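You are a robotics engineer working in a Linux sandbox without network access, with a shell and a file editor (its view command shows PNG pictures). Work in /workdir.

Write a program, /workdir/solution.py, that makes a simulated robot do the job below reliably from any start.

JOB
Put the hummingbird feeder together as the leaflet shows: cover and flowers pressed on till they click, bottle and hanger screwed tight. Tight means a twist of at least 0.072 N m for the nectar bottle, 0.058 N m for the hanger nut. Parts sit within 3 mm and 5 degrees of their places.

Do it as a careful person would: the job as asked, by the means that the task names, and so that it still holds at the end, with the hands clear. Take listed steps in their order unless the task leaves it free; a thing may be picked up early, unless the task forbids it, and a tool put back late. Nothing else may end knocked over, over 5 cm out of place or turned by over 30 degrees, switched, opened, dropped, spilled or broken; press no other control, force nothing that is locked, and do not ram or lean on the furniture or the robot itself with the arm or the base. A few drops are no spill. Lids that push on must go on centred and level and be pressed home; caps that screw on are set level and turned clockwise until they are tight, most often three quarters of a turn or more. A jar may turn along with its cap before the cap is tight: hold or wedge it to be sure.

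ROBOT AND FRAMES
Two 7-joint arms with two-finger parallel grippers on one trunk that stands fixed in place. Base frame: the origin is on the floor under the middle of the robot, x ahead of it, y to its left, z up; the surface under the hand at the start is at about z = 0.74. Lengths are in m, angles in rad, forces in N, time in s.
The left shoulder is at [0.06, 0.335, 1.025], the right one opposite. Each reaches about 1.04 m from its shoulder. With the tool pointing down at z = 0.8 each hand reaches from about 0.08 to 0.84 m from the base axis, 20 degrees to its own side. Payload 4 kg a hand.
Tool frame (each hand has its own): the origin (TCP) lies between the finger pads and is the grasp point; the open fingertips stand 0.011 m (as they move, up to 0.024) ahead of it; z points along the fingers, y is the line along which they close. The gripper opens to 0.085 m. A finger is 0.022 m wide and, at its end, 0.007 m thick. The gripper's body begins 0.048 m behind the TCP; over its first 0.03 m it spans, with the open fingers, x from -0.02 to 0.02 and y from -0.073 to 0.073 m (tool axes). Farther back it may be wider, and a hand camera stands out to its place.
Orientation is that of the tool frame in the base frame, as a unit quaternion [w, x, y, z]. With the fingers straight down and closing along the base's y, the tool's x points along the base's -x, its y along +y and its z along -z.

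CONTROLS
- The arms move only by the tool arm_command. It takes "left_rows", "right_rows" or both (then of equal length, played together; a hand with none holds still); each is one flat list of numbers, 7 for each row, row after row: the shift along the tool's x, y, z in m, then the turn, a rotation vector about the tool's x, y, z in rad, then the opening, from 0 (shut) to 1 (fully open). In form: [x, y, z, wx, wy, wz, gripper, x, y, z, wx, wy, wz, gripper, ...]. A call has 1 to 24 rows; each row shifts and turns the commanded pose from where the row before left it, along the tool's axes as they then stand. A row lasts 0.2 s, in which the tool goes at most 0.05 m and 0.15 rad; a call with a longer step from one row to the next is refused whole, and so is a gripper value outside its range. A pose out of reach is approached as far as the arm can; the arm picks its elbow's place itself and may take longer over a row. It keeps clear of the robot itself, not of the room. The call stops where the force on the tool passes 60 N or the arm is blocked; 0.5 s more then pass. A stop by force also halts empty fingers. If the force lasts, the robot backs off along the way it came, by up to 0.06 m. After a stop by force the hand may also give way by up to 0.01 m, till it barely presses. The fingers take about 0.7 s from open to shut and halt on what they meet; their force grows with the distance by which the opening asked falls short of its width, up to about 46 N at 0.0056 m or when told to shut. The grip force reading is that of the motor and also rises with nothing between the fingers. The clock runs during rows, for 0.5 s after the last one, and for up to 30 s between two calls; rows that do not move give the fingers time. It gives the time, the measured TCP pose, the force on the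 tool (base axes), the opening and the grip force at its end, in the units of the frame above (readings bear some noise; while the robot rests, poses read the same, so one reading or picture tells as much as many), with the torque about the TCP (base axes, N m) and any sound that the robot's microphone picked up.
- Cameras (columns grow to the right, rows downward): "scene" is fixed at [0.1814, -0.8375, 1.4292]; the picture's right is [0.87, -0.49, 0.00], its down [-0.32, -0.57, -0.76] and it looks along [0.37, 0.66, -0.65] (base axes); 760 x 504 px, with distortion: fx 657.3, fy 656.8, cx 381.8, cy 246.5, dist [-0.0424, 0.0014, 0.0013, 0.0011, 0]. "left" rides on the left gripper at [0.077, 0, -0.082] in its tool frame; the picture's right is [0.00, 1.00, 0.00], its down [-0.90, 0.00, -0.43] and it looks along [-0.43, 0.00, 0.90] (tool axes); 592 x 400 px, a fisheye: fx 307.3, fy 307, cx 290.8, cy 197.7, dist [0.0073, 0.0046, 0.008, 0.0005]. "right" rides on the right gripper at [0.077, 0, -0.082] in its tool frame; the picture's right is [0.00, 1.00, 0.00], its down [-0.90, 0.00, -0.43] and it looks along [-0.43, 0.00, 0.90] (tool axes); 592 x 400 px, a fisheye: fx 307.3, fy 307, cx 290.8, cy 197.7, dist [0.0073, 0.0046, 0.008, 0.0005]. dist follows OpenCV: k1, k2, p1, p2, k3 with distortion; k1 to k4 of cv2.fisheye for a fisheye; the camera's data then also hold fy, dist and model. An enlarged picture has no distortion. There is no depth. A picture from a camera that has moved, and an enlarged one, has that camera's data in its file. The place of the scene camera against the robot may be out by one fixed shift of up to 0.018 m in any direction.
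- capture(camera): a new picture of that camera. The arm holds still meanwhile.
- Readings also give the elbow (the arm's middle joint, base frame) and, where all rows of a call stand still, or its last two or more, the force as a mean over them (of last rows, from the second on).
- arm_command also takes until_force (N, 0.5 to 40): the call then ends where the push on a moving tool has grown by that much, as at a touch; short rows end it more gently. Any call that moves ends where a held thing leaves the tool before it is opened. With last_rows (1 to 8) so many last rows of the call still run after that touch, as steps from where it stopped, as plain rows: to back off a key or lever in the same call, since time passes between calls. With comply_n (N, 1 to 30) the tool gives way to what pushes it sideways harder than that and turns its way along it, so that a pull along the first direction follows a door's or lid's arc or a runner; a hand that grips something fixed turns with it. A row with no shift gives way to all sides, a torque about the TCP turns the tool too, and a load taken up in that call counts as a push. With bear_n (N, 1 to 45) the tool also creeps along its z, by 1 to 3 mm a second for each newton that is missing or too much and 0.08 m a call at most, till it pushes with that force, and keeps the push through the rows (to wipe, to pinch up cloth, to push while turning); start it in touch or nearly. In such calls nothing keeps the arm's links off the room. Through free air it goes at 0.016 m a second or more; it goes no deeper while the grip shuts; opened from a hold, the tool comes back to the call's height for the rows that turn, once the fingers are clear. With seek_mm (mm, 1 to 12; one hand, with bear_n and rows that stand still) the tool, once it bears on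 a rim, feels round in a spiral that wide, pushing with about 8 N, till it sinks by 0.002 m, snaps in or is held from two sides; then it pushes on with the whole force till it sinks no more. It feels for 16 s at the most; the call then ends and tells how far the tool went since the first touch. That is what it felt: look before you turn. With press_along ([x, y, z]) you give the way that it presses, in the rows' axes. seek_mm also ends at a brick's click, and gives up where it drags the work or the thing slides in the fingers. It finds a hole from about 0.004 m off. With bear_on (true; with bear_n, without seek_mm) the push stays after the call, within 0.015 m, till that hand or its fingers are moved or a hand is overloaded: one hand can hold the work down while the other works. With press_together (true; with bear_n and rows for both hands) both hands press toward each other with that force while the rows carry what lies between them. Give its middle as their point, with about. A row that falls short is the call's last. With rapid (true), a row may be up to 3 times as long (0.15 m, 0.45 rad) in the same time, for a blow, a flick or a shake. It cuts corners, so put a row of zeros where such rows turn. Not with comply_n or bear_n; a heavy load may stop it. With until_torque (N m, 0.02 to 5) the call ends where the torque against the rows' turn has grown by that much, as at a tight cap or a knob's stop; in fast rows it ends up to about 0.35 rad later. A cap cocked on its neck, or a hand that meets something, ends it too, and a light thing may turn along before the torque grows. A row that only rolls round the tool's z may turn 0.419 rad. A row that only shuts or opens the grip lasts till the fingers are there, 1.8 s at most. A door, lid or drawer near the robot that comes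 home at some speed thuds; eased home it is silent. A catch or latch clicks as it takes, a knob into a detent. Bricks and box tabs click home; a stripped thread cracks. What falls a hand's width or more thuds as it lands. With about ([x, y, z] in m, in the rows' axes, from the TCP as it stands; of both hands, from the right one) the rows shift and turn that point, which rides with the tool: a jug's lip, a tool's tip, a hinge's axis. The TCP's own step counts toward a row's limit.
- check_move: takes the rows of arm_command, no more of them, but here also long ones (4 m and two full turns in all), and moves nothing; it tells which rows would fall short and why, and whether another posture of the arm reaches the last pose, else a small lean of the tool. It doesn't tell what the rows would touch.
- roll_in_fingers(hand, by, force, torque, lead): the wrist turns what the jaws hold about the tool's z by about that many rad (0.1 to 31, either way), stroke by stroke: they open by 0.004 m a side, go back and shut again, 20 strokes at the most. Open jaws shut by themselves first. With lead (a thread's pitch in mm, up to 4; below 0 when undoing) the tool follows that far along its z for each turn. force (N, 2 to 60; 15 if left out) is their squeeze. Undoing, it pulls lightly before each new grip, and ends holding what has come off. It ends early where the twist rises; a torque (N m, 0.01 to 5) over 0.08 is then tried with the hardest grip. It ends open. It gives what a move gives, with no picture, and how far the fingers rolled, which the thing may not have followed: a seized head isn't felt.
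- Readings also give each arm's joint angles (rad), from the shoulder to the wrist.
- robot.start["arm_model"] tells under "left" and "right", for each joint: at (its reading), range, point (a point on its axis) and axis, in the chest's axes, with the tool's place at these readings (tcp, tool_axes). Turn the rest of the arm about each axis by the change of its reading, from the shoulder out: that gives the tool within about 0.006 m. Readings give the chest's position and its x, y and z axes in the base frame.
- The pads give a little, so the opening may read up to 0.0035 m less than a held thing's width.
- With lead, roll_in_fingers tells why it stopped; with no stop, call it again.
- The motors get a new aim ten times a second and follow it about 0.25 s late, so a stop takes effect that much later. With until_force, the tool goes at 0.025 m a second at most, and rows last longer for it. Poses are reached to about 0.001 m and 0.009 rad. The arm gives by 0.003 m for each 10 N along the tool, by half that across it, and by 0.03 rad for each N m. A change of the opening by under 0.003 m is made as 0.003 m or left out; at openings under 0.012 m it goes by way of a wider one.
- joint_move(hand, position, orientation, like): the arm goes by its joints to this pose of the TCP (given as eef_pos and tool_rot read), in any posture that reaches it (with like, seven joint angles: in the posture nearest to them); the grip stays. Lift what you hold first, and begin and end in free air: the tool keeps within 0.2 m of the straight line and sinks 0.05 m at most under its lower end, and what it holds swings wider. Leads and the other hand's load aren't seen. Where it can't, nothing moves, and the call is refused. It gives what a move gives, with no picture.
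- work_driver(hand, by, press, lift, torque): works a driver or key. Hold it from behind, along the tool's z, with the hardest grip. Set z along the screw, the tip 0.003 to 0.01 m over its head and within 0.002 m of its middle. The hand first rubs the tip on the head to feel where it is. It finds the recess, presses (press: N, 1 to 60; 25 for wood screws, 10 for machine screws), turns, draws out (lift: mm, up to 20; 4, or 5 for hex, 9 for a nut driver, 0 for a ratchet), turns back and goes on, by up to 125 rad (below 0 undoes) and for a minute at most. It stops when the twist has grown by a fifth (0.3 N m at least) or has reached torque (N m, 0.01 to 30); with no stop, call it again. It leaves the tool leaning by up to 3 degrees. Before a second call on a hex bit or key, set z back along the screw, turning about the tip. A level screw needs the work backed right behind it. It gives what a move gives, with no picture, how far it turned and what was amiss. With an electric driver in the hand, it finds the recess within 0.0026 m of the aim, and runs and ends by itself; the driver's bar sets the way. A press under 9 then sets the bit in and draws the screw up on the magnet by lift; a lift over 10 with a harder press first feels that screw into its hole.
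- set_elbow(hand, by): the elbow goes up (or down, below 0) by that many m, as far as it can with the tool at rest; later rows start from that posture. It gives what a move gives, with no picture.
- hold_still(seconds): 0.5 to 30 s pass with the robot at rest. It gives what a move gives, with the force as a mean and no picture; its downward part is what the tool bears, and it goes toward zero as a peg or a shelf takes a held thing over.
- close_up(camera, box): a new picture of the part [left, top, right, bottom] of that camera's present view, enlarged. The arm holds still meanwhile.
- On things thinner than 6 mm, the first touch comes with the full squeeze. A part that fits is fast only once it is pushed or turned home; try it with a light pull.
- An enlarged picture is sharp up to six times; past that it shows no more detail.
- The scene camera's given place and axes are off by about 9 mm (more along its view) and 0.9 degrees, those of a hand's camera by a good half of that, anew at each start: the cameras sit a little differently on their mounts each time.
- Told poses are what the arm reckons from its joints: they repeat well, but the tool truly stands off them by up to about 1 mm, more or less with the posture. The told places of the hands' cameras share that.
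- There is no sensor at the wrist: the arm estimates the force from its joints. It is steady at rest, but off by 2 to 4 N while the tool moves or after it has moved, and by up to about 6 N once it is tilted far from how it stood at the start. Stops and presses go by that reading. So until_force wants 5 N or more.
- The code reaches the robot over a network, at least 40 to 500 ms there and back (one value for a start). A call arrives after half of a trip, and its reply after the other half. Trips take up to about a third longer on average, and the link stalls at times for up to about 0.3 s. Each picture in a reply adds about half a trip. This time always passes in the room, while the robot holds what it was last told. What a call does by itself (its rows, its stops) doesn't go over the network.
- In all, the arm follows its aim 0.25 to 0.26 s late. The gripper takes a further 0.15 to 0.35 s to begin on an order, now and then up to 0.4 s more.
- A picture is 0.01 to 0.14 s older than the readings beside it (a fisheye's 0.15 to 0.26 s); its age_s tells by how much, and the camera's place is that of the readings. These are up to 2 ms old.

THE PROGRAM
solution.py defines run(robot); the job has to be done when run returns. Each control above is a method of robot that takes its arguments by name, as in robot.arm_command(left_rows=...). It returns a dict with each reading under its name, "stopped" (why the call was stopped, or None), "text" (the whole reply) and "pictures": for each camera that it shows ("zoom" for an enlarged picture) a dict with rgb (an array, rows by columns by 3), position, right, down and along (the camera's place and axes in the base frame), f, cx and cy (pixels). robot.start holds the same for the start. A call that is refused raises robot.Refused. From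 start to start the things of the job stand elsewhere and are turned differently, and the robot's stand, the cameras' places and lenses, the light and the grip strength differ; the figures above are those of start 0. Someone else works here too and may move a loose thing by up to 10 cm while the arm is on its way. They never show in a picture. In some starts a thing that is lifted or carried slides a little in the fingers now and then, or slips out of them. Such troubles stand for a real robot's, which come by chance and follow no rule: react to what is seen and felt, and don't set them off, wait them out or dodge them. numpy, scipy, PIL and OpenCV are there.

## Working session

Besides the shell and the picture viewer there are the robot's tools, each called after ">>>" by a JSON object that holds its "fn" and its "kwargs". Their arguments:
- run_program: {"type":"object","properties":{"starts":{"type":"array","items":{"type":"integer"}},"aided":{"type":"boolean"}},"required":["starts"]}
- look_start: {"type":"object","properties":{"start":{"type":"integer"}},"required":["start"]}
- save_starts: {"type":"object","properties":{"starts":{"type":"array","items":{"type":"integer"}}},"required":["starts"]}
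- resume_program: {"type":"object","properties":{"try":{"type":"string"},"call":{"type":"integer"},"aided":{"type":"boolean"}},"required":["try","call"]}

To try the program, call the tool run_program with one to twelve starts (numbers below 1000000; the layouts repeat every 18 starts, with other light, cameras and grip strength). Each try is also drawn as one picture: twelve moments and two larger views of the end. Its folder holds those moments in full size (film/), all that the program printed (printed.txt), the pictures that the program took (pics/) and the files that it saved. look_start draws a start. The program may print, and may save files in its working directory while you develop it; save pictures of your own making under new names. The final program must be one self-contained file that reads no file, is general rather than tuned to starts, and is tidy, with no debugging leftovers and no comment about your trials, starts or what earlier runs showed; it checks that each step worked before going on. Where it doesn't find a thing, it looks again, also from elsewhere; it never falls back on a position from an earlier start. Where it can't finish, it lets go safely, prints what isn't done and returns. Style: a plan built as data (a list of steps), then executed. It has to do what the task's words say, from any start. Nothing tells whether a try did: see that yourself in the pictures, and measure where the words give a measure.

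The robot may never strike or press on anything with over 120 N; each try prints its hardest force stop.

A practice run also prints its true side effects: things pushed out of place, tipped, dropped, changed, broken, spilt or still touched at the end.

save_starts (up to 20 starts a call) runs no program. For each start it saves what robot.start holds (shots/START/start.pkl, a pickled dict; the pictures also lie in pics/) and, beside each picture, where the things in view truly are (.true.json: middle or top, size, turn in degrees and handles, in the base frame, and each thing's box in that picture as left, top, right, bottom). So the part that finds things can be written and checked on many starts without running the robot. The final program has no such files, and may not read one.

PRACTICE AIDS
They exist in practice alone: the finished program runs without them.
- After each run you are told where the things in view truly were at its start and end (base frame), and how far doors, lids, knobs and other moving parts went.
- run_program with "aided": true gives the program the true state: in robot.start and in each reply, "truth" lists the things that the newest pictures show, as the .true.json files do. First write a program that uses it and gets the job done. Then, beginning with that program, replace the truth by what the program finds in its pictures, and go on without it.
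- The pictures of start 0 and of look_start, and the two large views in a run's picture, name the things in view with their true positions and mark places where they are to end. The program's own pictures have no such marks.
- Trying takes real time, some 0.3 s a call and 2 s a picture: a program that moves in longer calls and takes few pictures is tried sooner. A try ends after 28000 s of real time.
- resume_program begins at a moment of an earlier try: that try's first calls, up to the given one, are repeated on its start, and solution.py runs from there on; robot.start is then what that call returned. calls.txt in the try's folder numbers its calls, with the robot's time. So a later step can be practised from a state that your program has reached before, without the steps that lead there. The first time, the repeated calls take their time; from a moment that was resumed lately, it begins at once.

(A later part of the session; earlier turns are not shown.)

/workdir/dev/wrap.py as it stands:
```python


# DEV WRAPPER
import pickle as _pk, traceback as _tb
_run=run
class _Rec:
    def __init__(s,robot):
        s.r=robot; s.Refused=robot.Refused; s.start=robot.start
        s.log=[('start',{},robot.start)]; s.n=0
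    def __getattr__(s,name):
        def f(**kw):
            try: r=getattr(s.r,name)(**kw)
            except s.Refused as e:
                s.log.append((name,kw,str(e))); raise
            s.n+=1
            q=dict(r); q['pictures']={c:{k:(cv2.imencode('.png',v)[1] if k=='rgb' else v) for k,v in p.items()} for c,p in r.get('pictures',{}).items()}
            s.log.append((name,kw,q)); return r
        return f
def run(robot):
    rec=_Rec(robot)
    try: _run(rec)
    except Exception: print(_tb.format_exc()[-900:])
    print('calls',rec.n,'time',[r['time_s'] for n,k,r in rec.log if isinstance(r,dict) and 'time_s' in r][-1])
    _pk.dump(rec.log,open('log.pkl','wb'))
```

```bash
cd /workdir; ls; ls dev dev/src; wc -l dev/src/*.py; cat dev/build.sh; cat dev/src/a_head.py
```

```text
dev
pics
runs
shots
solution.py
start0
dev:
base0.py
build.sh
cal0.py
clean.py
ed.py
h3.py
hough.py
hough2.py
lay.py
mont.py
off.py
replay.py
shapefit.py
showlog.py
src
v0.py
wrap.py

dev/src:
a_head.py
b_vision.py
c_arm.py
d_bench.py
e_job.py
  310 dev/src/a_head.py
  341 dev/src/b_vision.py
  220 dev/src/c_arm.py
  305 dev/src/d_bench.py
  254 dev/src/e_job.py
 1430 total
#!/bin/bash
cd /workdir; cat dev/src/[a-e]_*.py > dev/clean.py
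if [ "$1" = clean ]; then cp dev/clean.py solution.py; else cat dev/clean.py dev/wrap.py $1 > solution.py; fi
python -c "import ast;ast.parse(open('solution.py').read())" && wc -l solution.py
"""Puts the hummingbird feeder together, in the order of its leaflet.

The hand cameras find the parts by laying outlines of their known shapes over the pictures.
Each part is measured again in the fingers, next to its seat, before it goes in, and each
step is checked by depth, sound, torque and a last picture before the next one begins.
"""
import itertools
from collections import Counter, namedtuple

import cv2
import numpy as np
from numpy.linalg import inv, norm
from scipy.ndimage import gaussian_filter1d, maximum_filter1d
from scipy.spatial.transform import Rotation

MM = 0.001
DEG = np.pi / 180
TABLE = 0.74
UP = np.array([0.0, 0.0, 1.0])

# One step of the job. Heights are those of the part's foot, in mm over the table: "clear"
# just over what it has to go onto, "entered" once it is no longer on a rim, "seat" at home.
# "guide" names the features it is aimed by; "twist" is the torque that counts as tight.
Step = namedtuple("Step", "action kind guide clear entered seat twist", defaults=[None] * 5)

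PLAN = [
    Step("site", "basin"),
    Step("rest", "ring", ("basin",), 28, 11, 6),
    Step("snap", "cover", ("basin",), 28, 25, 21),
    *[Step("snap", "flower", ("hole", "dot"), 31.2, 27, 21)] * 6,
    Step("drop", "seal", ("dot",), 52.5, 56, 32),
    Step("screw", "bottle", ("dot",), 52.5, 50.5, 40, 0.072),
    Step("rest", "guard", ("rod",), 204, 147, 142),
    Step("rest", "moat", ("rod",), 204, 181, 176),
    Step("screw", "nut", ("rod",), 204, 203, 196, 0.058),
]

# How a part is held, in mm: its width in the jaws, their opening on the way in, the height
# on its axis that the pads cross, how far the tips go past that, the height they must stay
# over, the radius of the wall if it is pinched by its rim, and the opening asked to hold it.
Grip = namedtuple("Grip", "width opening height past floor rim shut", defaults=[None, 0, 0])

TOP_GRIPS = {
    "basin": Grip(3.2, 20, 22, 8, 8, rim=58.6),
    "ring": Grip(5.1, 16, 9, 4.5, 1, rim=84.5),
    "cover": Grip(49.2, 63, 22, 9, 11.5),
    "flower": Grip(24, 35, 18.5, 4, 11.5),
    "seal": Grip(33, 48, 4, 3.6, 0.2, shut=29),
    "bottle": Grip(24.4, 40, 117, 3.5, 113),
    "guard": Grip(25.6, 42, 29, 5, 22),
    "moat": Grip(44.2, 58, 11, 5, 1.5),
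    "nut": Grip(4.9, 38, 27, 8, 17),
}
SIDE_GRIPS = {"bottle": Grip(56, 74, 68, 12), "nut": Grip(21.2, 35, 3, 7)}

ATTEMPTS = 6


class Setback(Exception):
    """Something did not go as intended; the step is taken up again after a fresh look."""


# ------------------------------------------------------------------------------- geometry

def turn(vector):
    return Rotation.from_rotvec(vector).as_matrix()


def turn_vector(axes):
    return Rotation.from_matrix(axes).as_rotvec()


def pose(position=(0, 0, 0), axes=np.eye(3)):
    result = np.eye(4)
    result[:3, :3], result[:3, 3] = axes, position
    return result


def shifted(place, by):
    return pose(place[:3, 3] + by, place[:3, :3])


def backed(tool, distance):
    return shifted(tool, -distance * tool[:3, 2])


def turned_about(point, vector):
    axes = turn(vector)
    return pose(point - axes @ point, axes)


def apply(place, points):
    return points @ place[:3, :3].T + place[:3, 3]


def angle(a, b):
    return np.arctan2(norm(np.cross(a, b)), np.dot(a, b))


def swing(a, b):
    """The shortest turn that takes direction a to direction b."""
    axis = np.cross(a, b)
    return axis / max(norm(axis), 1e-12) * angle(a, b)


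def difference(a, b):
    """Distance and angle between two poses."""
    return norm(a[:3, 3] - b[:3, 3]), norm(turn_vector(a[:3, :3].T @ b[:3, :3]))


def between(a, b, share):
    return pose(a[:3, 3] + share * (b - a)[:3, 3],
                a[:3, :3] @ turn(share * turn_vector(a[:3, :3].T @ b[:3, :3])))


def wrap(value):
    return (value + np.pi) % (2 * np.pi) - np.pi


def ramp(value, low, high):
    return max(0.0, (value - low) / (high - low))


def heading(yaw):
    return np.array([np.cos(yaw), np.sin(yaw), 0.0])


def ahead_of(tool):
    """The level direction in which the hand's camera looks."""
    return turn(swing(tool[:3, 2], -UP)) @ -tool[:3, 0]


def downward(yaw, tilt=0.0):
    """Tool axes: the camera looks towards the heading yaw, the fingers lean that way by tilt."""
    return turn(yaw * UP) @ turn([0, -tilt, 0]) @ np.diag([-1.0, 1.0, -1.0])


# --------------------------------------------------------------------------------- shapes
# A shape is a list of convex pieces, given in mm round the part's own upright axis.

Piece = namedtuple("Piece", "tag colour points level")


def piece(tag, colour, points, level=None):
    points = np.array(points, float) * MM
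    return Piece(tag, colour, points, points[:, 2].mean() if level is None else level * MM)


def spots(radius, count, phase=0.0):
    around = phase + np.arange(count) * 2 * np.pi / count
    return radius * np.stack([np.cos(around), np.sin(around)], axis=1)


def block(tag, colour, *spans):
    lines = [np.linspace(a, b, 2 + int(abs(b - a) / 21)) for a, b in spans]
    return piece(tag, colour, list(itertools.product(*lines)))


def round_piece(tag, colour, profile, centre=(0, 0), level=None):
    """A turned piece with the profile [(radius, height), ...]."""
    corners = int(np.clip(12 + max(r for r, _ in profile), 16, 72))
    return piece(tag, colour, [(*(centre + spot), z) for r, z in profile
                               for spot in spots(r, corners)], level)


def hoop(tag, colour, radii, heights, count=36):
    return [piece(tag, colour, [(r * np.cos(a), r * np.sin(a), z) for r in radii for z in heights
                                for a in (k + np.array([0, 0.5, 1])) * 2 * np.pi / count])
            for k in range(count)]



def spoke(yaw):
    corners = np.array(list(itertools.product((64, 83), (-2.5, 2.5), (4, 9))))
    return piece("spoke", "green", corners @ turn(yaw * UP).T)


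def eyelet_side(index):
    return piece("nut", "yellow", [
        ((11.1 + out) * np.cos(a), across, 26 + (11.1 + out) * np.sin(a))
        for a in (index * 30 * DEG, (index + 1) * 30 * DEG) for out, across in spots(2.46, 8)])


HOLES = spots(45, 6)
SHAPES = {
    "basin": [round_piece("basin", "red", [(66.1, 0), (66.1, 6)]),
              round_piece("basin", "red", [(60.2, 6), (60.2, 15.3)], level=7),
              round_piece("basin", "red", [(60.2, 15.3), (60.2, 26.8), (59.2, 28)])],
    "ring": [*hoop("perch", "green", (82, 87.1), (4, 14.3)),
             *hoop("collar", "green", (61.1, 65.1), (0, 9.3)),
             *[spoke((30 + 60 * k) * DEG) for k in range(6)]],
    "cover": [round_piece("cover", "red", [(64, 0), (64, 9.2), (63, 10.2)]),
              *[round_piece("hole", "dark", [(5.1, 10.2)], centre) for centre in HOLES],
              round_piece("cover", "red", [(24.6, 10.2), (24.6, 31.5)])],
    "flower": [round_piece("flower", "yellow", [(4, 0), (4.8, 4), (4.8, 13.5)], level=11),
               *[round_piece("flower", "yellow", [(6.3, 13.5), (6.3, 21.5), (5.5, 22.2)], centre)
                 for centre in spots(6.9, 5, 18 * DEG)],
               round_piece("dot", "dark", [(2.53, 16.4)], level=22)],
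    "seal": hoop("seal", "white", (12, 19), (8,), 16),
    "bottle": [round_piece("glass", "glass", [(15.8, 0), (15.8, 16)]),
               round_piece("glass", "glass", [(15.8, 16), (24.7, 34)]),
               *[round_piece("glass", "glass", [(24.7, z), (24.7, z + 17)])
                 for z in range(34, 100, 17)],
               round_piece("cap", "red", [(28.7, 101), (28.7, 108.5), (20.5, 112.6)]),
               round_piece("cap", "red", [(12.1, 112.6), (12.1, 120)]),
               *[round_piece("rod", "yellow", [(3.9, z), (3.9, z + 4)])
                 for z in range(120, 160, 4)],
               round_piece("rod", "yellow", [(3.9, 160.8), (2.7, 164)])],
    "guard": [round_piece("guard", "green", [(55.9, 0), (55.9, 4.1), (12.8, 22)]),
              round_piece("guard", "green", [(12.8, 22), (12.8, 34)], level=33)],
    "moat": [round_piece("moat", "red", [(22.1, 0), (22.1, 19.6)], level=19.6)],
    "nut": [round_piece("nut", "yellow", [(10.6, 0), (10.6, 11.5), (6, 14)]),
            *[eyelet_side(k) for k in range(12)]],
    "holder": [block("holder", "brown", (x, x + 12.5), (y, y + 12.5), (0, 18))
               for x in np.arange(-50, 50, 12.5) for y in np.arange(-75, 75, 12.5)],
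}

# The tilts, in degrees, at which a part comes to rest, and the turn that leaves it alike.
RESTS = {"flower": (0, 54, 90, 180), "bottle": (89.5, 0), "nut": (108.8, 0)}
PERIODS = {"ring": 60, "cover": 60, "flower": 72, "nut": 180, "holder": 180}
COLOURS = {"basin": "red", "cover": "red", "moat": "red", "bottle": "red", "ring": "green",
           "guard": "green", "holder": "brown", "flower": "yellow", "nut": "yellow",
           "seal": "white"}


class Body:
    """A shape at a pose."""

    def __init__(self, kind, place, pieces=None):
        self.kind, self.place = kind, place
        self.pieces = SHAPES[kind] if pieces is None else pieces

    def at(self, place):
        return Body(self.kind, place, self.pieces)

    @property
    def position(self):
        return self.place[:3, 3]

    @property
    def axis(self):
        return self.place[:3, 2]

    @property
    def tilt(self):
        return angle(self.axis, UP)

    @property
    def radius(self):
        return max(norm(part.points[:, :2], axis=1).max() for part in self.pieces)

    def points(self, colour=None):
        return apply(self.place, np.vstack([p.points for p in self.pieces
                                            if colour in (None, p.colour)]))

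    def middle(self, colour=None):
        points = self.points(colour)
        return (points.min(axis=0) + points.max(axis=0)) / 2

    def columns(self):
        """Upright cylinders round the pieces, as rows of x, y, radius and top."""
        rows = []
        for part in self.pieces:
            points = apply(self.place, part.points)
            centre = points[:, :2].mean(axis=0)
            wall = 3.5 * MM if part.colour == "glass" else 0
            rows.append([*centre, norm(points[:, :2] - centre, axis=1).max() + wall,
                         points[:, 2].max() + wall])
        return np.array(rows)

    def joined(self, other):
        """This body with another one fixed to it."""
        local = inv(self.place) @ other.place
        return Body(self.kind, self.place, self.pieces + [
            Piece(p.tag, p.colour, apply(local, p.points), p.level + local[2, 3])
            for p in other.pieces if p.tag != "spoke"])


def fingertip(opening):
    """How far the fingertips stand ahead of the TCP."""
    return np.sqrt(0.0571 ** 2 - (opening / 2 - 0.0049) ** 2) - 0.0326


def hand_shape(opening, closing_to=None):
    """The gripper in its tool frame; the tips are taken as far out as they come in closing."""
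    half = opening / 2 / MM
    tip = fingertip(closing_to or opening) / MM
    pieces = [block("palm", "hand", (-20, 20), (-42, 42), (-100, -48)),
              block("rear", "hand", (65, 100), (-13, 13), (-115, -80)),
              block("rear", "hand", (-55, -37), (-20, 20), (-118, -80)),
              block("rear", "hand", (35, 81), (-45, 45), (-160, -140)),
              *[piece("rear", "hand", [(*spot, z) for spot in spots(48, 14)])
                for z in range(-360, -100, 28)]]
    for side in (1, -1):
        for tag, thickness, across, along in (("finger", 11, (0, 7), (-38, 0)),
                                              ("finger", 9, (6, 13), (-44, -6)),
                                              ("palm", 18, (-4, 32), (-75, -42))):
            pieces.append(block(tag, "hand", (-thickness, thickness),
                                side * (half + np.array(across)), tip + np.array(along)))
    return pieces


def leaflet_shape(width):
    """The leaflet leans back along x from its foot, which runs along y."""
    edges = np.linspace(0, width / MM, 2 + int(width / 0.02))
    return [piece("leaflet", "white", [(x, y, z) for x in (back, back + 20) for y in ends
                                       for z in (0, min(270, 1.8 * x))])
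            for back in range(0, 200, 20) for ends in zip(edges, edges[1:])]
```

```bash
cd /workdir; cat dev/src/b_vision.py
```

```text
# ------------------------------------------------------------------------------- pictures

CAMERA = pose((0.077, 0, -0.0813), turn([0, -25.5 * DEG, 0]) @ turn(90 * DEG * UP))


class Eye:
    """A hand camera: its lens, its error on the mount and the colour it gives the table."""

    def __init__(self, picture):
        self.lens = picture
        self.mount = np.eye(4)
        self.calibrated = False
        self.wood = None


def project(lens, camera, points):
    local = (points - camera[:3, 3]) @ camera[:3, :3]
    centre = np.array([lens["cx"], lens["cy"]])
    if lens.get("model") != "fisheye":
        return local[..., :2] / np.maximum(local[..., 2:], 0.003) * lens["f"] + centre
    radius = np.maximum(norm(local[..., :2], axis=-1, keepdims=True), 1e-9)
    slant = np.arctan2(radius, local[..., 2:])
    bent = slant * np.polyval([*lens["dist"][::-1], 1], np.minimum(slant, 1.3) ** 2)
    return local[..., :2] / radius * bent * [lens["f"], lens["fy"]] + centre


def chroma(rgb):
    """Redness and blueness against green, which do not depend on the brightness."""
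    logs = np.log(rgb + 8.0)
    return logs[..., 0] - logs[..., 1], logs[..., 2] - logs[..., 1]


def has_colour(rgb, colour, wood):
    red, blue = chroma(rgb)
    red, blue = red - wood[0], blue - wood[1]
    if colour == "red":
        return (red > 0.45) & (blue > -0.35)
    if colour == "green":
        return (red < -0.27) & (blue < 0.14)
    if colour == "yellow":
        return (blue < -0.38) & (red > -0.2) & (red < 0.5)
    lit = rgb[..., 1] > 0.45 * wood[2]
    if colour == "white":
        return (blue - red > 0.19) & (red > -0.3) & lit
    if colour == "glass":
        return (blue - red > 0.2) & (red < -0.1) & lit
    if colour == "brown":
        return (red > 0.13) & (red < 0.6) & (blue > -0.55) & (rgb[..., 1] < 0.62 * wood[2])
    return (abs(red) < 0.22) & (blue > -0.3) & (blue - red < 0.19) & (rgb[..., 1] > 0.3 * wood[2])


class View:
    """A picture from a hand camera, with the hand and its load that stand in front of it."""

    def __init__(self, picture, eye, opening):
        self.picture, self.eye = picture, eye
        self.rgb = cv2.GaussianBlur(picture["rgb"].astype(np.float32), (0, 0), 0.7)
        self.told = pose(picture["position"],
                         np.array([picture["right"], picture["down"], picture["along"]]).T)
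        self.tool = self.told @ inv(CAMERA)
        self.screens = [Body("hand", self.tool,
                             [p for p in hand_shape(opening) if p.tag != "rear"])]

    @property
    def camera(self):
        return self.told @ self.eye.mount

    def project(self, points):
        return project(self.picture, self.camera, points)

    def sample(self, pixels):
        pixels = pixels.astype(np.float32)
        return cv2.remap(self.rgb, pixels[..., 0], pixels[..., 1], cv2.INTER_LINEAR,
                         borderMode=cv2.BORDER_CONSTANT)

    def pixels_per_metre(self, point):
        return self.picture["f"] / ((point - self.camera[:3, 3]) @ self.camera[:3, 2])

    def level_shift(self, point, pixels):
        """The level shift of a point that moves it by so many pixels in an enlarged picture."""
        lens, camera = self.picture, self.camera
        seen = (self.project(point) + pixels - [lens["cx"], lens["cy"]]) / lens["f"]
        ray = camera[:3, :3] @ [*seen, 1]
        return camera[:3, 3] + ray * (point[2] - camera[2, 3]) / ray[2] - point


Painted = namedtuple("Painted", "piece points pixels hull")


def paint(view, bodies, scale=1.0):
    """Paints the bodies' pieces from far to near. Each pixel tells its piece, or -1."""
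    height, width = np.round(np.array(view.rgb.shape[:2]) * scale).astype(int)
    canvas = np.full((height, width), -1, np.int16)
    painted = []
    for body in bodies:
        points = body.points()
        pixels = np.clip(view.project(points), -4000, 4000)
        starts = np.cumsum([0] + [len(p.points) for p in body.pieces])
        facing = np.sign(body.axis @ (view.camera[:3, 3] - body.middle()))
        for index in np.argsort([facing * p.level for p in body.pieces], kind="stable"):
            span = slice(starts[index], starts[index + 1])
            hull = cv2.convexHull(pixels[span].astype(np.float32), returnPoints=False)[:, 0]
            corners = ((pixels[span][hull] + 0.5) * scale - 0.5) * 16
            cv2.fillConvexPoly(canvas, np.round(corners).astype(np.int32), len(painted), shift=4)
            painted.append(Painted(body.pieces[index], points[span], pixels[span], hull))
    return canvas, painted


def outline(view, body, tags):
    """Points on the body's visible colour borders, with their normals in the picture."""
    canvas, painted = paint(view, [body] + view.screens)
    colours = np.array([p.piece.colour for p in painted] + [""])
    edges = [(np.full(len(p.hull), number), p.points[p.hull], np.roll(p.points[p.hull], -1, 0),
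              p.pixels[p.hull], np.roll(p.pixels[p.hull], -1, 0))
             for number, p in enumerate(painted[:len(body.pieces)])
             if tags is None or p.piece.tag in tags]
    owner, begin, end, first, last = (np.concatenate(column) for column in zip(*edges))
    length = np.maximum(norm(last - first, axis=1), 1e-6)
    run = np.concatenate([[0], np.cumsum(length)])
    marks = np.arange(2, run[-1], 4.0)
    edge = np.searchsorted(run, marks) - 1
    share = ((marks - run[edge]) / length[edge])[:, None]
    points = begin[edge] + share * (end - begin)[edge]
    pixels = first[edge] + share * (last - first)[edge]
    normals = ((last - first) / length[:, None])[edge, ::-1] * [1, -1]
    keep = np.all((pixels > 5) & (pixels < np.array(canvas.shape[::-1]) - 6), axis=1)
    owner, points, pixels, normals = owner[edge][keep], points[keep], pixels[keep], normals[keep]
    inner, outer = (canvas[tuple(np.round(pixels + step * normals).astype(int).T[::-1])]
                    for step in (-2.5, 2.5))
    keep = (colours[inner] == colours[owner]) & (colours[outer] != colours[owner]) & (outer < owner)
    return points[keep], normals[keep], colours[owner[keep]]


def find_edges(view, pixels, normals, colours, reach):
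    """How far along each normal the border of that colour lies, and whether there is one."""
    steps = np.arange(-reach - 3, reach + 3.01, 0.5)
    profiles = view.sample(pixels[:, None] + normals[:, None] * steps[None, :, None])
    slope = norm(gaussian_filter1d(profiles, 1.4, axis=1, order=1), axis=2)
    inner, outer = profiles[:, :-12], profiles[:, 12:]
    border = np.zeros(inner.shape[:2], bool)
    for colour in set(colours):
        rows = colours == colour
        if colour == "dark":
            darker = inner[rows, :, 0] < 0.62 * outer[rows, :, 0]
            for round_it in ("red", "yellow"):
                border[rows] |= has_colour(outer[rows], round_it, view.eye.wood) & (
                    darker | ~has_colour(inner[rows], round_it, view.eye.wood))
        else:
            border[rows] = (has_colour(inner[rows], colour, view.eye.wood)
                            & ~has_colour(outer[rows], colour, view.eye.wood))
    strength = slope[:, 6:-6] * border * np.exp(-0.5 * (steps[6:-6] / reach) ** 2)
    best = np.argmax(strength, axis=1) + 6
    before, peak, after = (slope[np.arange(len(best)), best + k] for k in (-1, 0, 1))
    fine = 0.25 * (before - after) / np.minimum(before - 2 * peak + after, -1e-6)
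    return steps[best] + np.clip(fine, -0.5, 0.5), border.any(axis=1)


# A body laid over a picture, with the lengths of its outline that lie on an edge and off one.
Match = namedtuple("Match", "body found missed")


def trusted(match, share=0.6, length=15 * MM):
    return match.found > length and match.found > share * (match.found + match.missed)


def align(views, body, slack, pivot=None, tags=None, reaches=(5, 2.5, 1.2, 0.8), mount_slack=None):
    """Moves the body till its outline lies on the edges in the pictures.

    slack tells how far it may shift (mm) and turn (degrees) along the axes of the pivot pose.
    With mount_slack the camera's error on its mount is solved for as well.
    """
    eye = views[0].eye
    pivot = pose(body.middle()) if pivot is None else pivot
    units = np.array([MM] * 3 + [DEG] * 3)
    spread = np.concatenate([np.multiply(part, units) for part in (slack, mount_slack) if part])
    first_mount = eye.mount

    def motion(x):
        return pivot @ pose(x[:3], turn(x[3:6])) @ inv(pivot)

    def mount(x):
        return first_mount @ pose(x[6:9], turn(x[9:])) if mount_slack else first_mount

    def misfit(x, sightings):
        move, error = motion(x), mount(x)
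        return np.concatenate([
            np.sum((project(view.picture, view.told @ error, apply(move, points)) - edges)
                   * normals, axis=1) / scale
            for view, points, normals, edges, scale in sightings])

    x = np.zeros(len(spread))
    for reach in reaches:
        eye.mount, move, sightings, spacings, total = mount(x), motion(x), [], [], 0.0
        for view in views:
            now = body.at(move @ body.place)
            scale = view.pixels_per_metre(now.middle())
            points, normals, colours = outline(view, now, tags)
            if len(points) == 0:
                continue
            pixels = view.project(points)
            offsets, seen = find_edges(view, pixels, normals, colours, max(3, reach * MM * scale))
            sightings.append((view, apply(inv(move), points[seen]), normals[seen],
                              (pixels + offsets[:, None] * normals)[seen], scale))
            spacings += [4 / scale] * int(seen.sum())
            total += 4 / scale * len(points)
        if len(spacings) < 6:
            eye.mount = first_mount
            return Match(body, 0.0, max(total, MM))
        softness = max(0.25, reach / 4) * MM
        shares = np.array(spacings) / max(4 * MM, total / (16 * len(views)))
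        for _ in range(5):
            residual = misfit(x, sightings)
            slopes = np.stack([misfit(x + 0.01 * step, sightings) - residual
                               for step in np.diag(spread)], axis=1) / 0.01
            weights = shares / (softness ** 2 + residual ** 2)
            x = x - spread * np.linalg.solve(
                slopes.T @ (weights[:, None] * slopes) + np.eye(len(x)),
                slopes.T @ (weights * residual) + x / spread)
    eye.mount = mount(x)
    found = float(np.sum(np.array(spacings)[abs(misfit(x, sightings)) < 0.75 * MM]))
    return Match(body.at(motion(x) @ body.place), found, total - found)


def best_overlaps(view, guesses, reach):
    """Slides each guess over the table to where its colours fit; gives (score, body) pairs."""
    scale = 0.25
    small = cv2.resize(view.rgb, None, fx=scale, fy=scale, interpolation=cv2.INTER_AREA)
    hidden = paint(view, view.screens, scale)[0] >= 0
    margin = int(np.ceil(reach * view.pixels_per_metre(guesses[0].middle()) * scale))
    masks = {}
    results = []
    for guess in guesses:
        canvas, painted = paint(view, [guess], scale)
        colours = np.array([p.piece.colour for p in painted] + [""])
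        scores, total = 0.0, 0
        for colour in set(colours) - {"", "dark"}:
            inside = (colours == colour)[canvas].astype(np.uint8)
            band = cv2.dilate(inside, np.ones((3, 3)), iterations=4) - inside
            if not (inside.any() and band.any()):
                continue
            if colour not in masks:
                mask = np.where(hidden, 0.4, has_colour(small, colour, view.eye.wood))
                masks[colour] = np.pad(mask.astype(np.float32), margin, constant_values=0.4)
            weights = inside / inside.sum() - band / band.sum()
            scores = scores + inside.sum() * cv2.matchTemplate(
                masks[colour], weights.astype(np.float32), cv2.TM_CCORR)
            total += inside.sum()
        if total:
            _, score, _, where = cv2.minMaxLoc(scores / total)
            shift = view.level_shift(guess.middle(), (np.array(where) - margin) / scale)
            results.append((score, guess.at(shifted(guess.place, shift))))
    return sorted(results, key=lambda result: -result[0])


def resting(kind, spot, support=TABLE):
    """The ways in which a part can rest with its main colour at a spot."""
    guesses = []
    for tilt in RESTS.get(kind, (0,)):
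        period = PERIODS.get(kind, 1) if tilt in (0, 180) else 360
        for yaw in np.arange(0, period, 5 if period == 60 else 12):
            body = Body(kind, pose(axes=turn(yaw * DEG * UP) @ turn([tilt * DEG, 0, 0])))
            shift = [*(spot[:2] - body.middle(COLOURS[kind])[:2]),
                     support - body.points()[:, 2].min()]
            guesses.append(body.at(shifted(body.place, shift)))
    return guesses


def settle(view, body):
    """Lays a resting body exactly over the picture."""
    lying = 5 * DEG < body.tilt < 175 * DEG
    height, lean = (2, 10) if lying and body.kind == "flower" else (0.2, 0.5 if lying else 0.05)
    if not view.eye.calibrated:
        height = 5
    plain = not lying and body.kind not in PERIODS and len(body.pieces) == len(SHAPES[body.kind])
    return align([view], body, (8, 8, height, lean, lean, 0.01 if plain else 10))


def recognise(view, guesses, reach):
    """The guess that explains most of the picture, laid exactly over it; None if none does."""
    ranked = best_overlaps(view, guesses, reach)
    matches = {}
    for score, body in ranked:
        family = body.kind, round(body.tilt / (20 * DEG)), round(body.position[2] / 0.02)
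        if family not in matches and score > max(0.25, ranked[0][0] - 0.2):
            matches[family] = settle(view, body)
    good = [match for match in matches.values() if trusted(match)]
    good.sort(key=lambda match: match.found - 2 * match.missed + 0.02 * (match.body.tilt < 0.1))
    return good[-1].body if good else None


CELL = 2 * MM
GRID = np.stack(np.meshgrid(np.arange(0.24, 1.0, CELL), np.arange(-0.66, 0.66, CELL),
                            TABLE + 0.01, indexing="ij"), axis=-1)[:, :, 0]


class TableMap:
    """A whole picture of a hand camera, spread out on the table."""

    def __init__(self, view):
        self.view = view
        self.pixels = view.project(GRID).astype(np.float32)
        self.rgb = view.sample(self.pixels)
        self.hidden = self.covered(view.screens, 8)
        self.hidden[[0, -1]] = self.hidden[:, [0, -1]] = True
        if view.eye.wood is None:
            seen = self.rgb[~self.hidden]
            view.eye.wood = np.median([*chroma(seen), seen[:, 1]], axis=1)

    def covered(self, bodies, margin):
        """The cells that lie behind these bodies or outside the picture."""
        canvas = (paint(self.view, bodies)[0] >= 0).astype(np.uint8)
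        canvas = cv2.dilate(canvas, np.ones((3, 3)), iterations=margin)
        return cv2.remap(canvas, self.pixels, None, cv2.INTER_NEAREST, borderValue=1) > 0

    def patches(self, colour, left_out):
        """The connected patches of a colour as masks, the largest first."""
        mask = has_colour(self.rgb, colour, self.view.eye.wood) & ~left_out
        mask = cv2.morphologyEx(mask.astype(np.uint8), cv2.MORPH_CLOSE, np.ones((3, 3)))
        _, labels, stats, _ = cv2.connectedComponentsWithStats(mask)
        areas = stats[1:, cv2.CC_STAT_AREA] * CELL ** 2
        return [labels == k + 1 for k in np.argsort(-areas) if areas[k] > 120 * MM ** 2]

    def leaflet(self):
        """The leaflet, by the straight near edge of the largest white patch; or None."""
        paper = self.patches("white", self.hidden)
        if not paper or paper[0].sum() * CELL ** 2 < 0.006:
            return None
        across = np.flatnonzero(paper[0].any(axis=0))
        front = GRID[paper[0].argmax(axis=0)[across], across]
        lines = []
        for yaw in np.arange(-20, 21) * DEG:
            depth = front @ heading(yaw)
            close = abs(depth[:, None] - depth) < 4 * MM
            lines.append((front[close[close.sum(axis=1).argmax()]], yaw))
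        foot, yaw = max(lines, key=lambda line: len(line[0]))
        if len(foot) * CELL < 0.12:
            return None
        return Body("leaflet", pose([*foot[0, :2], TABLE], turn(yaw * UP)),
                    leaflet_shape(norm(foot[-1] - foot[0])))
```

```bash
cd /workdir; cat dev/src/c_arm.py; cat dev/wrap.py; cat dev/replay.py; cat dev/ed.py
```

```text
# ----------------------------------------------------------------------------------- arms

FULL_OPENING = 0.085
WRIST = 0.3095
HOME_JOINTS = [-0.75, 0.22, -0.68, 1.72, 0.14, 1.25, 1.61]


class Link:
    """The line to the robot. It keeps the newest readings and counts the clicks heard."""

    def __init__(self, robot):
        self.robot, self.readings, self.clicks = robot, robot.start, 0

    def call(self, control, **arguments):
        try:
            reply = getattr(self.robot, control)(**arguments)
        except self.robot.Refused as refusal:
            raise Setback(f"{control} was refused: {refusal}") from None
        if "left_eef_pos" in reply:
            self.readings = reply
        heard = str(reply.get("heard"))
        self.clicks += "snap" in heard or "click" in heard
        return reply


class Arm:
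    """One arm with its gripper, its camera and the load that it holds (in its tool frame)."""

    def __init__(self, link, name):
        self.link, self.name = link, name
        self.side = 1 if name == "left" else -1
        self.shoulder = np.array([0.06, 0.335 * self.side, 1.025])
        self.home = pose((0.38, 0.46 * self.side, 1.06), downward(self.side * 90 * DEG))
        self.eye = Eye(link.readings["pictures"][name])
        self.aim, self.opening = self.tool, FULL_OPENING
        self.load = self.grip = None

    def reading(self, name):
        return np.array(self.link.readings[f"{self.name}_{name}"])

    @property
    def tool(self):
        axes = Rotation.from_quat(np.roll(self.reading("tool_rot"), -1)).as_matrix()
        return pose(self.reading("eef_pos"), axes)

    @property
    def width(self):
        return float(self.reading("gripper_width"))

    @property
    def held(self):
        """The load in the base frame."""
        return self.load.at(self.tool @ self.load.place)

    def points(self, opening=None):
        """Points on the hand and its load, in the tool frame."""
        parts = [part.points for part in hand_shape(opening or self.width)]
        return np.vstack(parts + ([self.load.points()[::3]] if self.load else []))

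    def posture(self, tool):
        """A pose's lean from the vertical, its yaw, and that yaw from the wrist's mid-range."""
        ahead = ahead_of(tool)
        wrist = backed(tool, WRIST)[:3, 3] - self.shoulder
        middle = np.arctan2(wrist[1], wrist[0]) + self.side * 163 * DEG
        twist = wrap(np.arctan2(ahead[1], ahead[0]) - middle)
        return swing(-UP, tool[:3, 2]), middle + twist, twist

    def strain(self, tool):
        """0 for an easy pose, 1 at the end of the arm's range."""
        reach = norm(backed(tool, WRIST)[:3, 3] - self.shoulder)
        return max(ramp(reach, 0.67, 0.728), ramp(reach, 0.32, 0.26),
                   ramp(abs(self.posture(tool)[2]), 115 * DEG, 168 * DEG),
                   ramp(-self.side * tool[1, 3], 0.08, 0.25))

    def rows(self, poses, pace, turn_pace):
        rows, here = [], self.aim
        for target in poses:
            distance, bend = difference(here, target)
            count = max(1, int(np.ceil(max(distance / pace, bend / turn_pace))))
            step = (target[:3, 3] - here[:3, 3]) / count
            vector = turn_vector(here[:3, :3].T @ target[:3, :3]) / count
            for _ in range(count):
                rows.append([*(step @ here[:3, :3]), *vector, self.opening / FULL_OPENING])
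                here = pose(here[:3, 3] + step, here[:3, :3] @ turn(vector))
        return rows

    def send(self, control, rows, **options):
        options[f"{self.name}_rows"] = np.ravel(rows).tolist()
        return self.link.call(control, **options)

    def can_reach(self, poses):
        rows = self.rows(poses, np.inf, np.inf)
        return "every row is in reach" in self.send("check_move", rows)["text"]

    def move(self, *poses, pace=0.048, **options):
        """Goes through the poses in straight lines. Tells whether it ended at a touch."""
        rows, stop = self.rows(poses, pace, 0.145), None
        while rows and not stop:
            stop, rows = self.send("arm_command", rows[:24], **options)["stopped"], rows[24:]
        distance, bend = difference(self.tool, poses[-1])
        self.aim = self.tool
        if stop and "left the tool" in stop:
            self.load = None
            raise Setback("the part slipped out of the fingers")
        if stop and not ("seek_mm" in options or "as much as was asked" in stop):
            raise Setback(stop)
        if stop or "bear_n" in options:
            return bool(stop)
        if distance > 8 * MM or bend > 4 * DEG:
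            raise Setback(f"the {self.name} arm fell short")
        if distance < 1.5 * MM and bend < 1 * DEG:
            self.aim = between(self.tool, poses[-1], 0.5)
        return False

    def press(self, force, rows=8, **options):
        """Bears straight down with that force."""
        along = (-UP @ self.aim[:3, :3]).tolist()
        self.move(*[self.aim] * rows, bear_n=force, press_along=along, **options)

    def set_opening(self, opening):
        self.opening = opening
        self.move(self.aim)

    def swing_home(self):
        """Goes home by the joints, which also brings the arm into its usual posture."""
        quaternion = np.roll(Rotation.from_matrix(self.home[:3, :3]).as_quat(), 1)
        self.link.call("joint_move", hand=self.name, position=self.home[:3, 3].tolist(),
                       orientation=quaternion.tolist(), like=HOME_JOINTS)
        self.aim = self.tool

    def mean_twist(self):
        """The torque about the vertical, as a mean that evens out the noise."""
        readings = []
        for _ in range(6):
            self.link.call("hold_still", seconds=0.5)
            readings.append(self.reading("wrist_torque")[2])
        return np.mean(readings)

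    def capture(self):
        picture = self.link.call("capture", camera=self.name)["pictures"][self.name]
        return View(picture, self.eye, self.width)

    def zoom(self, points, margin):
        """An enlarged picture of these points and a margin round them."""
        camera = self.tool @ CAMERA @ self.eye.mount
        pixels = project(self.eye.lens, camera, points)
        low, high = pixels.min(axis=0), pixels.max(axis=0)
        scale = self.eye.lens["f"] / norm(points.mean(axis=0) - camera[:3, 3])
        half = np.maximum((high - low) / 2 + margin * scale, 50)
        box = np.clip([(low + high) / 2 - half, (low + high) / 2 + half], 0,
                      self.eye.lens["rgb"].shape[1::-1])
        if np.any(box[1] - box[0] < 30):
            raise Setback("the part is out of the camera's view")
        reply = self.link.call("close_up", camera=self.name, box=box.astype(int).ravel().tolist())
        return View(reply["pictures"]["zoom"], self.eye, self.width)


# ----------------------------------------------------------------------------- free space

def nearby(columns, points, margin):
    """The columns that come within a margin of the points' bounding box."""
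    low, high = points.min(axis=0) - margin, points.max(axis=0) + margin
    outside = np.maximum(low[:2] - columns[:, :2], columns[:, :2] - high[:2]).max(axis=1)
    return columns[(outside < columns[:, 2]) & (columns[:, 3] > low[2])]


def gaps(points, columns):
    """How far each point is beside each column, and how far over it."""
    beside = np.hypot(points[:, :1] - columns[:, 0], points[:, 1:2] - columns[:, 1])
    return beside - columns[:, 2], points[:, 2:] - columns[:, 3]


def clearance(points, columns, enough=0.04):
    beside, over = gaps(points, nearby(columns, points, enough))
    return np.min(np.maximum(beside, over), initial=enough)


def lift_needed(points, columns):
    beside, over = gaps(points, nearby(columns, points, 0.018))
    return max(0.0, 0.018 - np.min(over[beside < 0.012], initial=points[:, 2].min() - TABLE))


def lifted_path(arm, corners, points, columns):
    """Poses through the corners (position, lean, yaw), raised over what stands in the way."""
    states = [corners[0]]
    for first, last in zip(corners, corners[1:]):
        change = last - first
        rows = max(norm(change[:3]) / 0.04, (norm(change[3:6]) + abs(change[6])) / 0.14)
        states += list(np.linspace(first, last, 2 * int(rows) + 3)[1:])
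    poses = [pose(state[:3], turn(state[3:6]) @ downward(state[6])) for state in states]
    lifts = np.array([lift_needed(apply(tool, points), columns) for tool in poses])
    levels = np.array([tool[2, 3] for tool in poses])
    needed = maximum_filter1d(np.where(lifts > 0, levels + lifts, 0), 5)
    heights = np.maximum(levels, needed)
    heights = np.minimum(np.maximum.accumulate(heights),
                         np.maximum.accumulate(heights[::-1])[::-1])
    path = [shifted(tool, rise * UP) for tool, rise in zip(poses, heights - levels)][::2]
    return path, max(map(arm.strain, path)) + 4 * (heights - levels).max() + len(path) / 200


def route(arm, goal, columns, opening=None):
    """Poses that take the hand and its load to the goal without touching anything."""
    start, end = (np.hstack([tool[:3, 3], *arm.posture(tool)[:2]]) for tool in (arm.aim, goal))
    points = arm.points(opening and max(opening, arm.width))
    inward = np.array([0.42, 0.15 * arm.side, max(start[2], end[2])])
    ways = [[start, end]] + [[start, np.hstack([spot, start[3:]]), np.hstack([spot, end[3:]]), end]
                             for spot in (start[:3], end[:3], inward)]
    paths = []
    for corners in ways:
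        paths.append(lifted_path(arm, corners, points, columns))
        if paths[-1][1] < max(arm.strain(arm.aim), arm.strain(goal)) + 0.5:
            break
    path = min(paths, key=lambda entry: entry[1])[0]
    if path[0][2, 3] > start[2] + MM:
        path.insert(0, path[0])
    if path[-1][2, 3] > end[2] + MM:
        path += [path[-1], goal]
    return path




# DEV WRAPPER
import pickle as _pk, traceback as _tb
_run=run
class _Rec:
    def __init__(s,robot):
        s.r=robot; s.Refused=robot.Refused; s.start=robot.start
        s.log=[('start',{},robot.start)]; s.n=0
    def __getattr__(s,name):
        def f(**kw):
            try: r=getattr(s.r,name)(**kw)
            except s.Refused as e:
                s.log.append((name,kw,str(e))); raise
            s.n+=1
            q=dict(r); q['pictures']={c:{k:(cv2.imencode('.png',v)[1] if k=='rgb' else v) for k,v in p.items()} for c,p in r.get('pictures',{}).items()}
            s.log.append((name,kw,q)); return r
        return f
def run(robot):
    rec=_Rec(robot)
    try: _run(rec)
    except Exception: print(_tb.format_exc()[-900:])
    print('calls',rec.n,'time',[r['time_s'] for n,k,r in rec.log if isinstance(r,dict) and 'time_s' in r][-1])
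    _pk.dump(rec.log,open('log.pkl','wb'))
"""usage: exec this; then rp=Replay(run_dir); the run's own code is loaded unless new=True"""
import sys,pickle,time,json,glob,copy
import numpy as np, cv2
np.set_printoptions(precision=4, suppress=True, linewidth=160)
class End(BaseException): pass
def load(run):
    d=glob.glob(f'/workdir/runs/{run}*')[0]; L=pickle.load(open(d+'/log.pkl','rb'))
    return d,L
def unpack(r):
    q=dict(r); q['pictures']={c:{k:(cv2.imdecode(v,1) if k=='rgb' and v.ndim<3 else v) for k,v in p.items()} for c,p in r.get('pictures',{}).items()}; return q
class Replay:
    class Refused(Exception): pass
    def __init__(s,L,loose=False): s.L=L; s.i=0; s.start=L[0][2]; s.last=s.start; s.loose=loose
    def __getattr__(s,name):
        def f(**kw):
            if s.i+1>=len(s.L): raise End('log ends')
            n,k,r=s.L[s.i+1]
            if n!=name:
                raise End(f'diverged at {s.i+1}: {name} vs {n}')
            s.i+=1
            if isinstance(r,str): raise s.Refused(r)
            s.last=unpack(r); return s.last
        return f
def code(d,new=False):
    src=open('/workdir/dev/clean.py' if new else d+'/solution.py').read().split('# DEV WRAPPER')[0]
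    G={}; exec(compile(src,'/workdir/dev/clean.py' if new else d+'/solution.py','exec'),G); return G
KIND={'feeder basin':'basin','perch ring':'ring','bottle seal':'seal','rain guard':'guard','ant moat':'moat','basin cover':'cover','feeder flower':'flower','hanger nut':'nut','nectar bottle':'bottle','flower holder':'holder','leaflet':'leaflet'}
CZ={'basin':14,'ring':7.3,'seal':4,'guard':17,'moat':9.8,'cover':15.8,'flower':11.2,'nut':19.7,'bottle':82,'holder':9}
def sheet(ims,cols=4,size=340,out='/tmp/m.png'):
    L=[]
    for im in ims:
        c=np.zeros((592,592,3),np.uint8); c[:im.shape[0],:im.shape[1]]=im[:592,:592]; L.append(cv2.resize(c,(size,size),interpolation=cv2.INTER_AREA)[...,::-1])
    L+=[L[0]*0]*(-len(L)%cols)
    cv2.imwrite(out,np.vstack([np.hstack(L[i:i+cols]) for i in range(0,len(L),cols)]))
def overlay(G,view,body,tags=None,im=None):
    im=view.picture['rgb'].copy() if im is None else im
    try: pts,n,c=G['outline'](view,body,tags)
    except Exception: return im
    if len(pts):
        px=view.project(pts); off,seen=G['find_edges'](view,px,n,c,3)
        for p,s in zip(px,seen): cv2.circle(im,tuple(np.round(p*16).astype(int)),20,(0,255,255) if s else (255,0,255),-1,cv2.LINE_AA,shift=4)
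    return im
def replay(run,new=False,verbose=1,hook=None):
    d,L=load(run); G=code(d,new); rp=Replay(L); ims={}; ev=[]
    al=G['align']
    def align(views,body,slack,pivot=None,tags=None,*a,**k):
        m=al(views,body,slack,pivot,tags,*a,**k); b=m.body; who=sys._getframe(1).f_code.co_name
        if who=='settle': who=sys._getframe(3).f_code.co_name
        n=getattr(views[-1],'n',rp.i); err=None; tt=''
        T=[t for t in (L[n][2].get('truth') or []) if KIND.get(t['name'])==b.kind]
        c=G['apply'](b.place,np.array([0,0,CZ.get(b.kind,0)/1000]))
        if T:
            t=min(T,key=lambda t:np.linalg.norm(t['centre']-c)); err=(c-t['centre'])*1000; tt=f"err {np.round(err,1)} tilt {t['tilt']}"
        mv=(b.position-body.position)*1000
        if who=='measure' and tags is None: mv=mv@views[0].tool[:3,:3]
        line=f"{n} {who} {b.kind} {np.round(b.position,3)} tilt {np.degrees(b.tilt):.1f} moved {np.round(mv,1)} fit {m.found*1000:.0f}/{m.missed*1000:.0f} {tt}"
        ev.append(dict(n=n,who=who,kind=b.kind,err=err,m=m,line=line,views=views,tags=tags,body=body,slack=slack,pivot=pivot))
        if verbose>1 or verbose and who in('measure','locate','inspect','calibrate','find_feeder'): print(line)
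        return m
    G['align']=align
    vi=G['View'].__init__
    def init(s,*a,**k): vi(s,*a,**k); s.n=rp.i
    G['View'].__init__=init
    G['print']=lambda *a:print(f'>>> [{rp.i}]',*a)
    if hook: hook(G,rp)
    try: G['run'](rp)
    except End as e: print(e)
    return G,L,ev
def show(G,L,ev,ns,cols=4,size=380):
    ims=[]
    for n in ns:
        p=list(unpack(L[n][2])['pictures'].values())[0]; im=p['rgb'].copy()
        for e in ev:
            for v in e['views']:
                if v.n==n:
                    sc=v.screens; 
                    if e['tags'] is None: v.screens=sc[:1]
                    overlay(G,v,e['m'].body,e['tags'],im); v.screens=sc
        cv2.putText(im,str(n),(8,30),0,1,(255,255,255),2); ims.append(im)
    sheet(ims,cols,size)
def calls(L,a=0,b=None):
    for i,(n,k,r) in list(enumerate(L))[a:b]:
        if isinstance(r,str): print(i,n,'REFUSED',r[:150]); continue
        h='left' if 'left_rows' in k or k.get('hand')=='left' or k.get('camera')=='left' else 'right'
        o={x:y for x,y in k.items() if 'rows' not in x and x not in('press_along','position','orientation','like','box')}
        if h+'_eef_pos' in r: print(i,n[:4],h[0],len(k.get(h+'_rows',[]))//7,o or '',r['time_s'],r[h+'_eef_pos'],r[h+'_contact_force'],r[h+'_wrist_torque'][2],'w',r[h+'_gripper_width'],(r['stopped'] or '').split('):')[-1][:40],r.get('heard',''))
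        else: print(i,n,h[0],r['text'][:110] if n=='check_move' and 'every' not in r['text'] else '')
if __name__=='__main__':
    G,L,ev=replay(sys.argv[1],verbose=int(sys.argv[2]) if len(sys.argv)>2 else 1)
import glob
def sub(old,new,count=1):
    hits=[f for f in sorted(glob.glob('/workdir/dev/src/*.py')) if old in open(f).read()]
    assert len(hits)==1,(hits,old)
    s=open(hits[0]).read(); assert count!=1 or s.count(old)==1,(s.count(old),old)
    open(hits[0],'w').write(s.replace(old,new))
def between(a,b,new):
    hits=[f for f in sorted(glob.glob('/workdir/dev/src/*.py')) if a in open(f).read()]
    assert len(hits)==1,(hits,a)
    s=open(hits[0]).read(); i=s.index(a); j=s.index(b,i+1) if b else len(s)
    open(hits[0],'w').write(s[:i]+new+s[j:])
```

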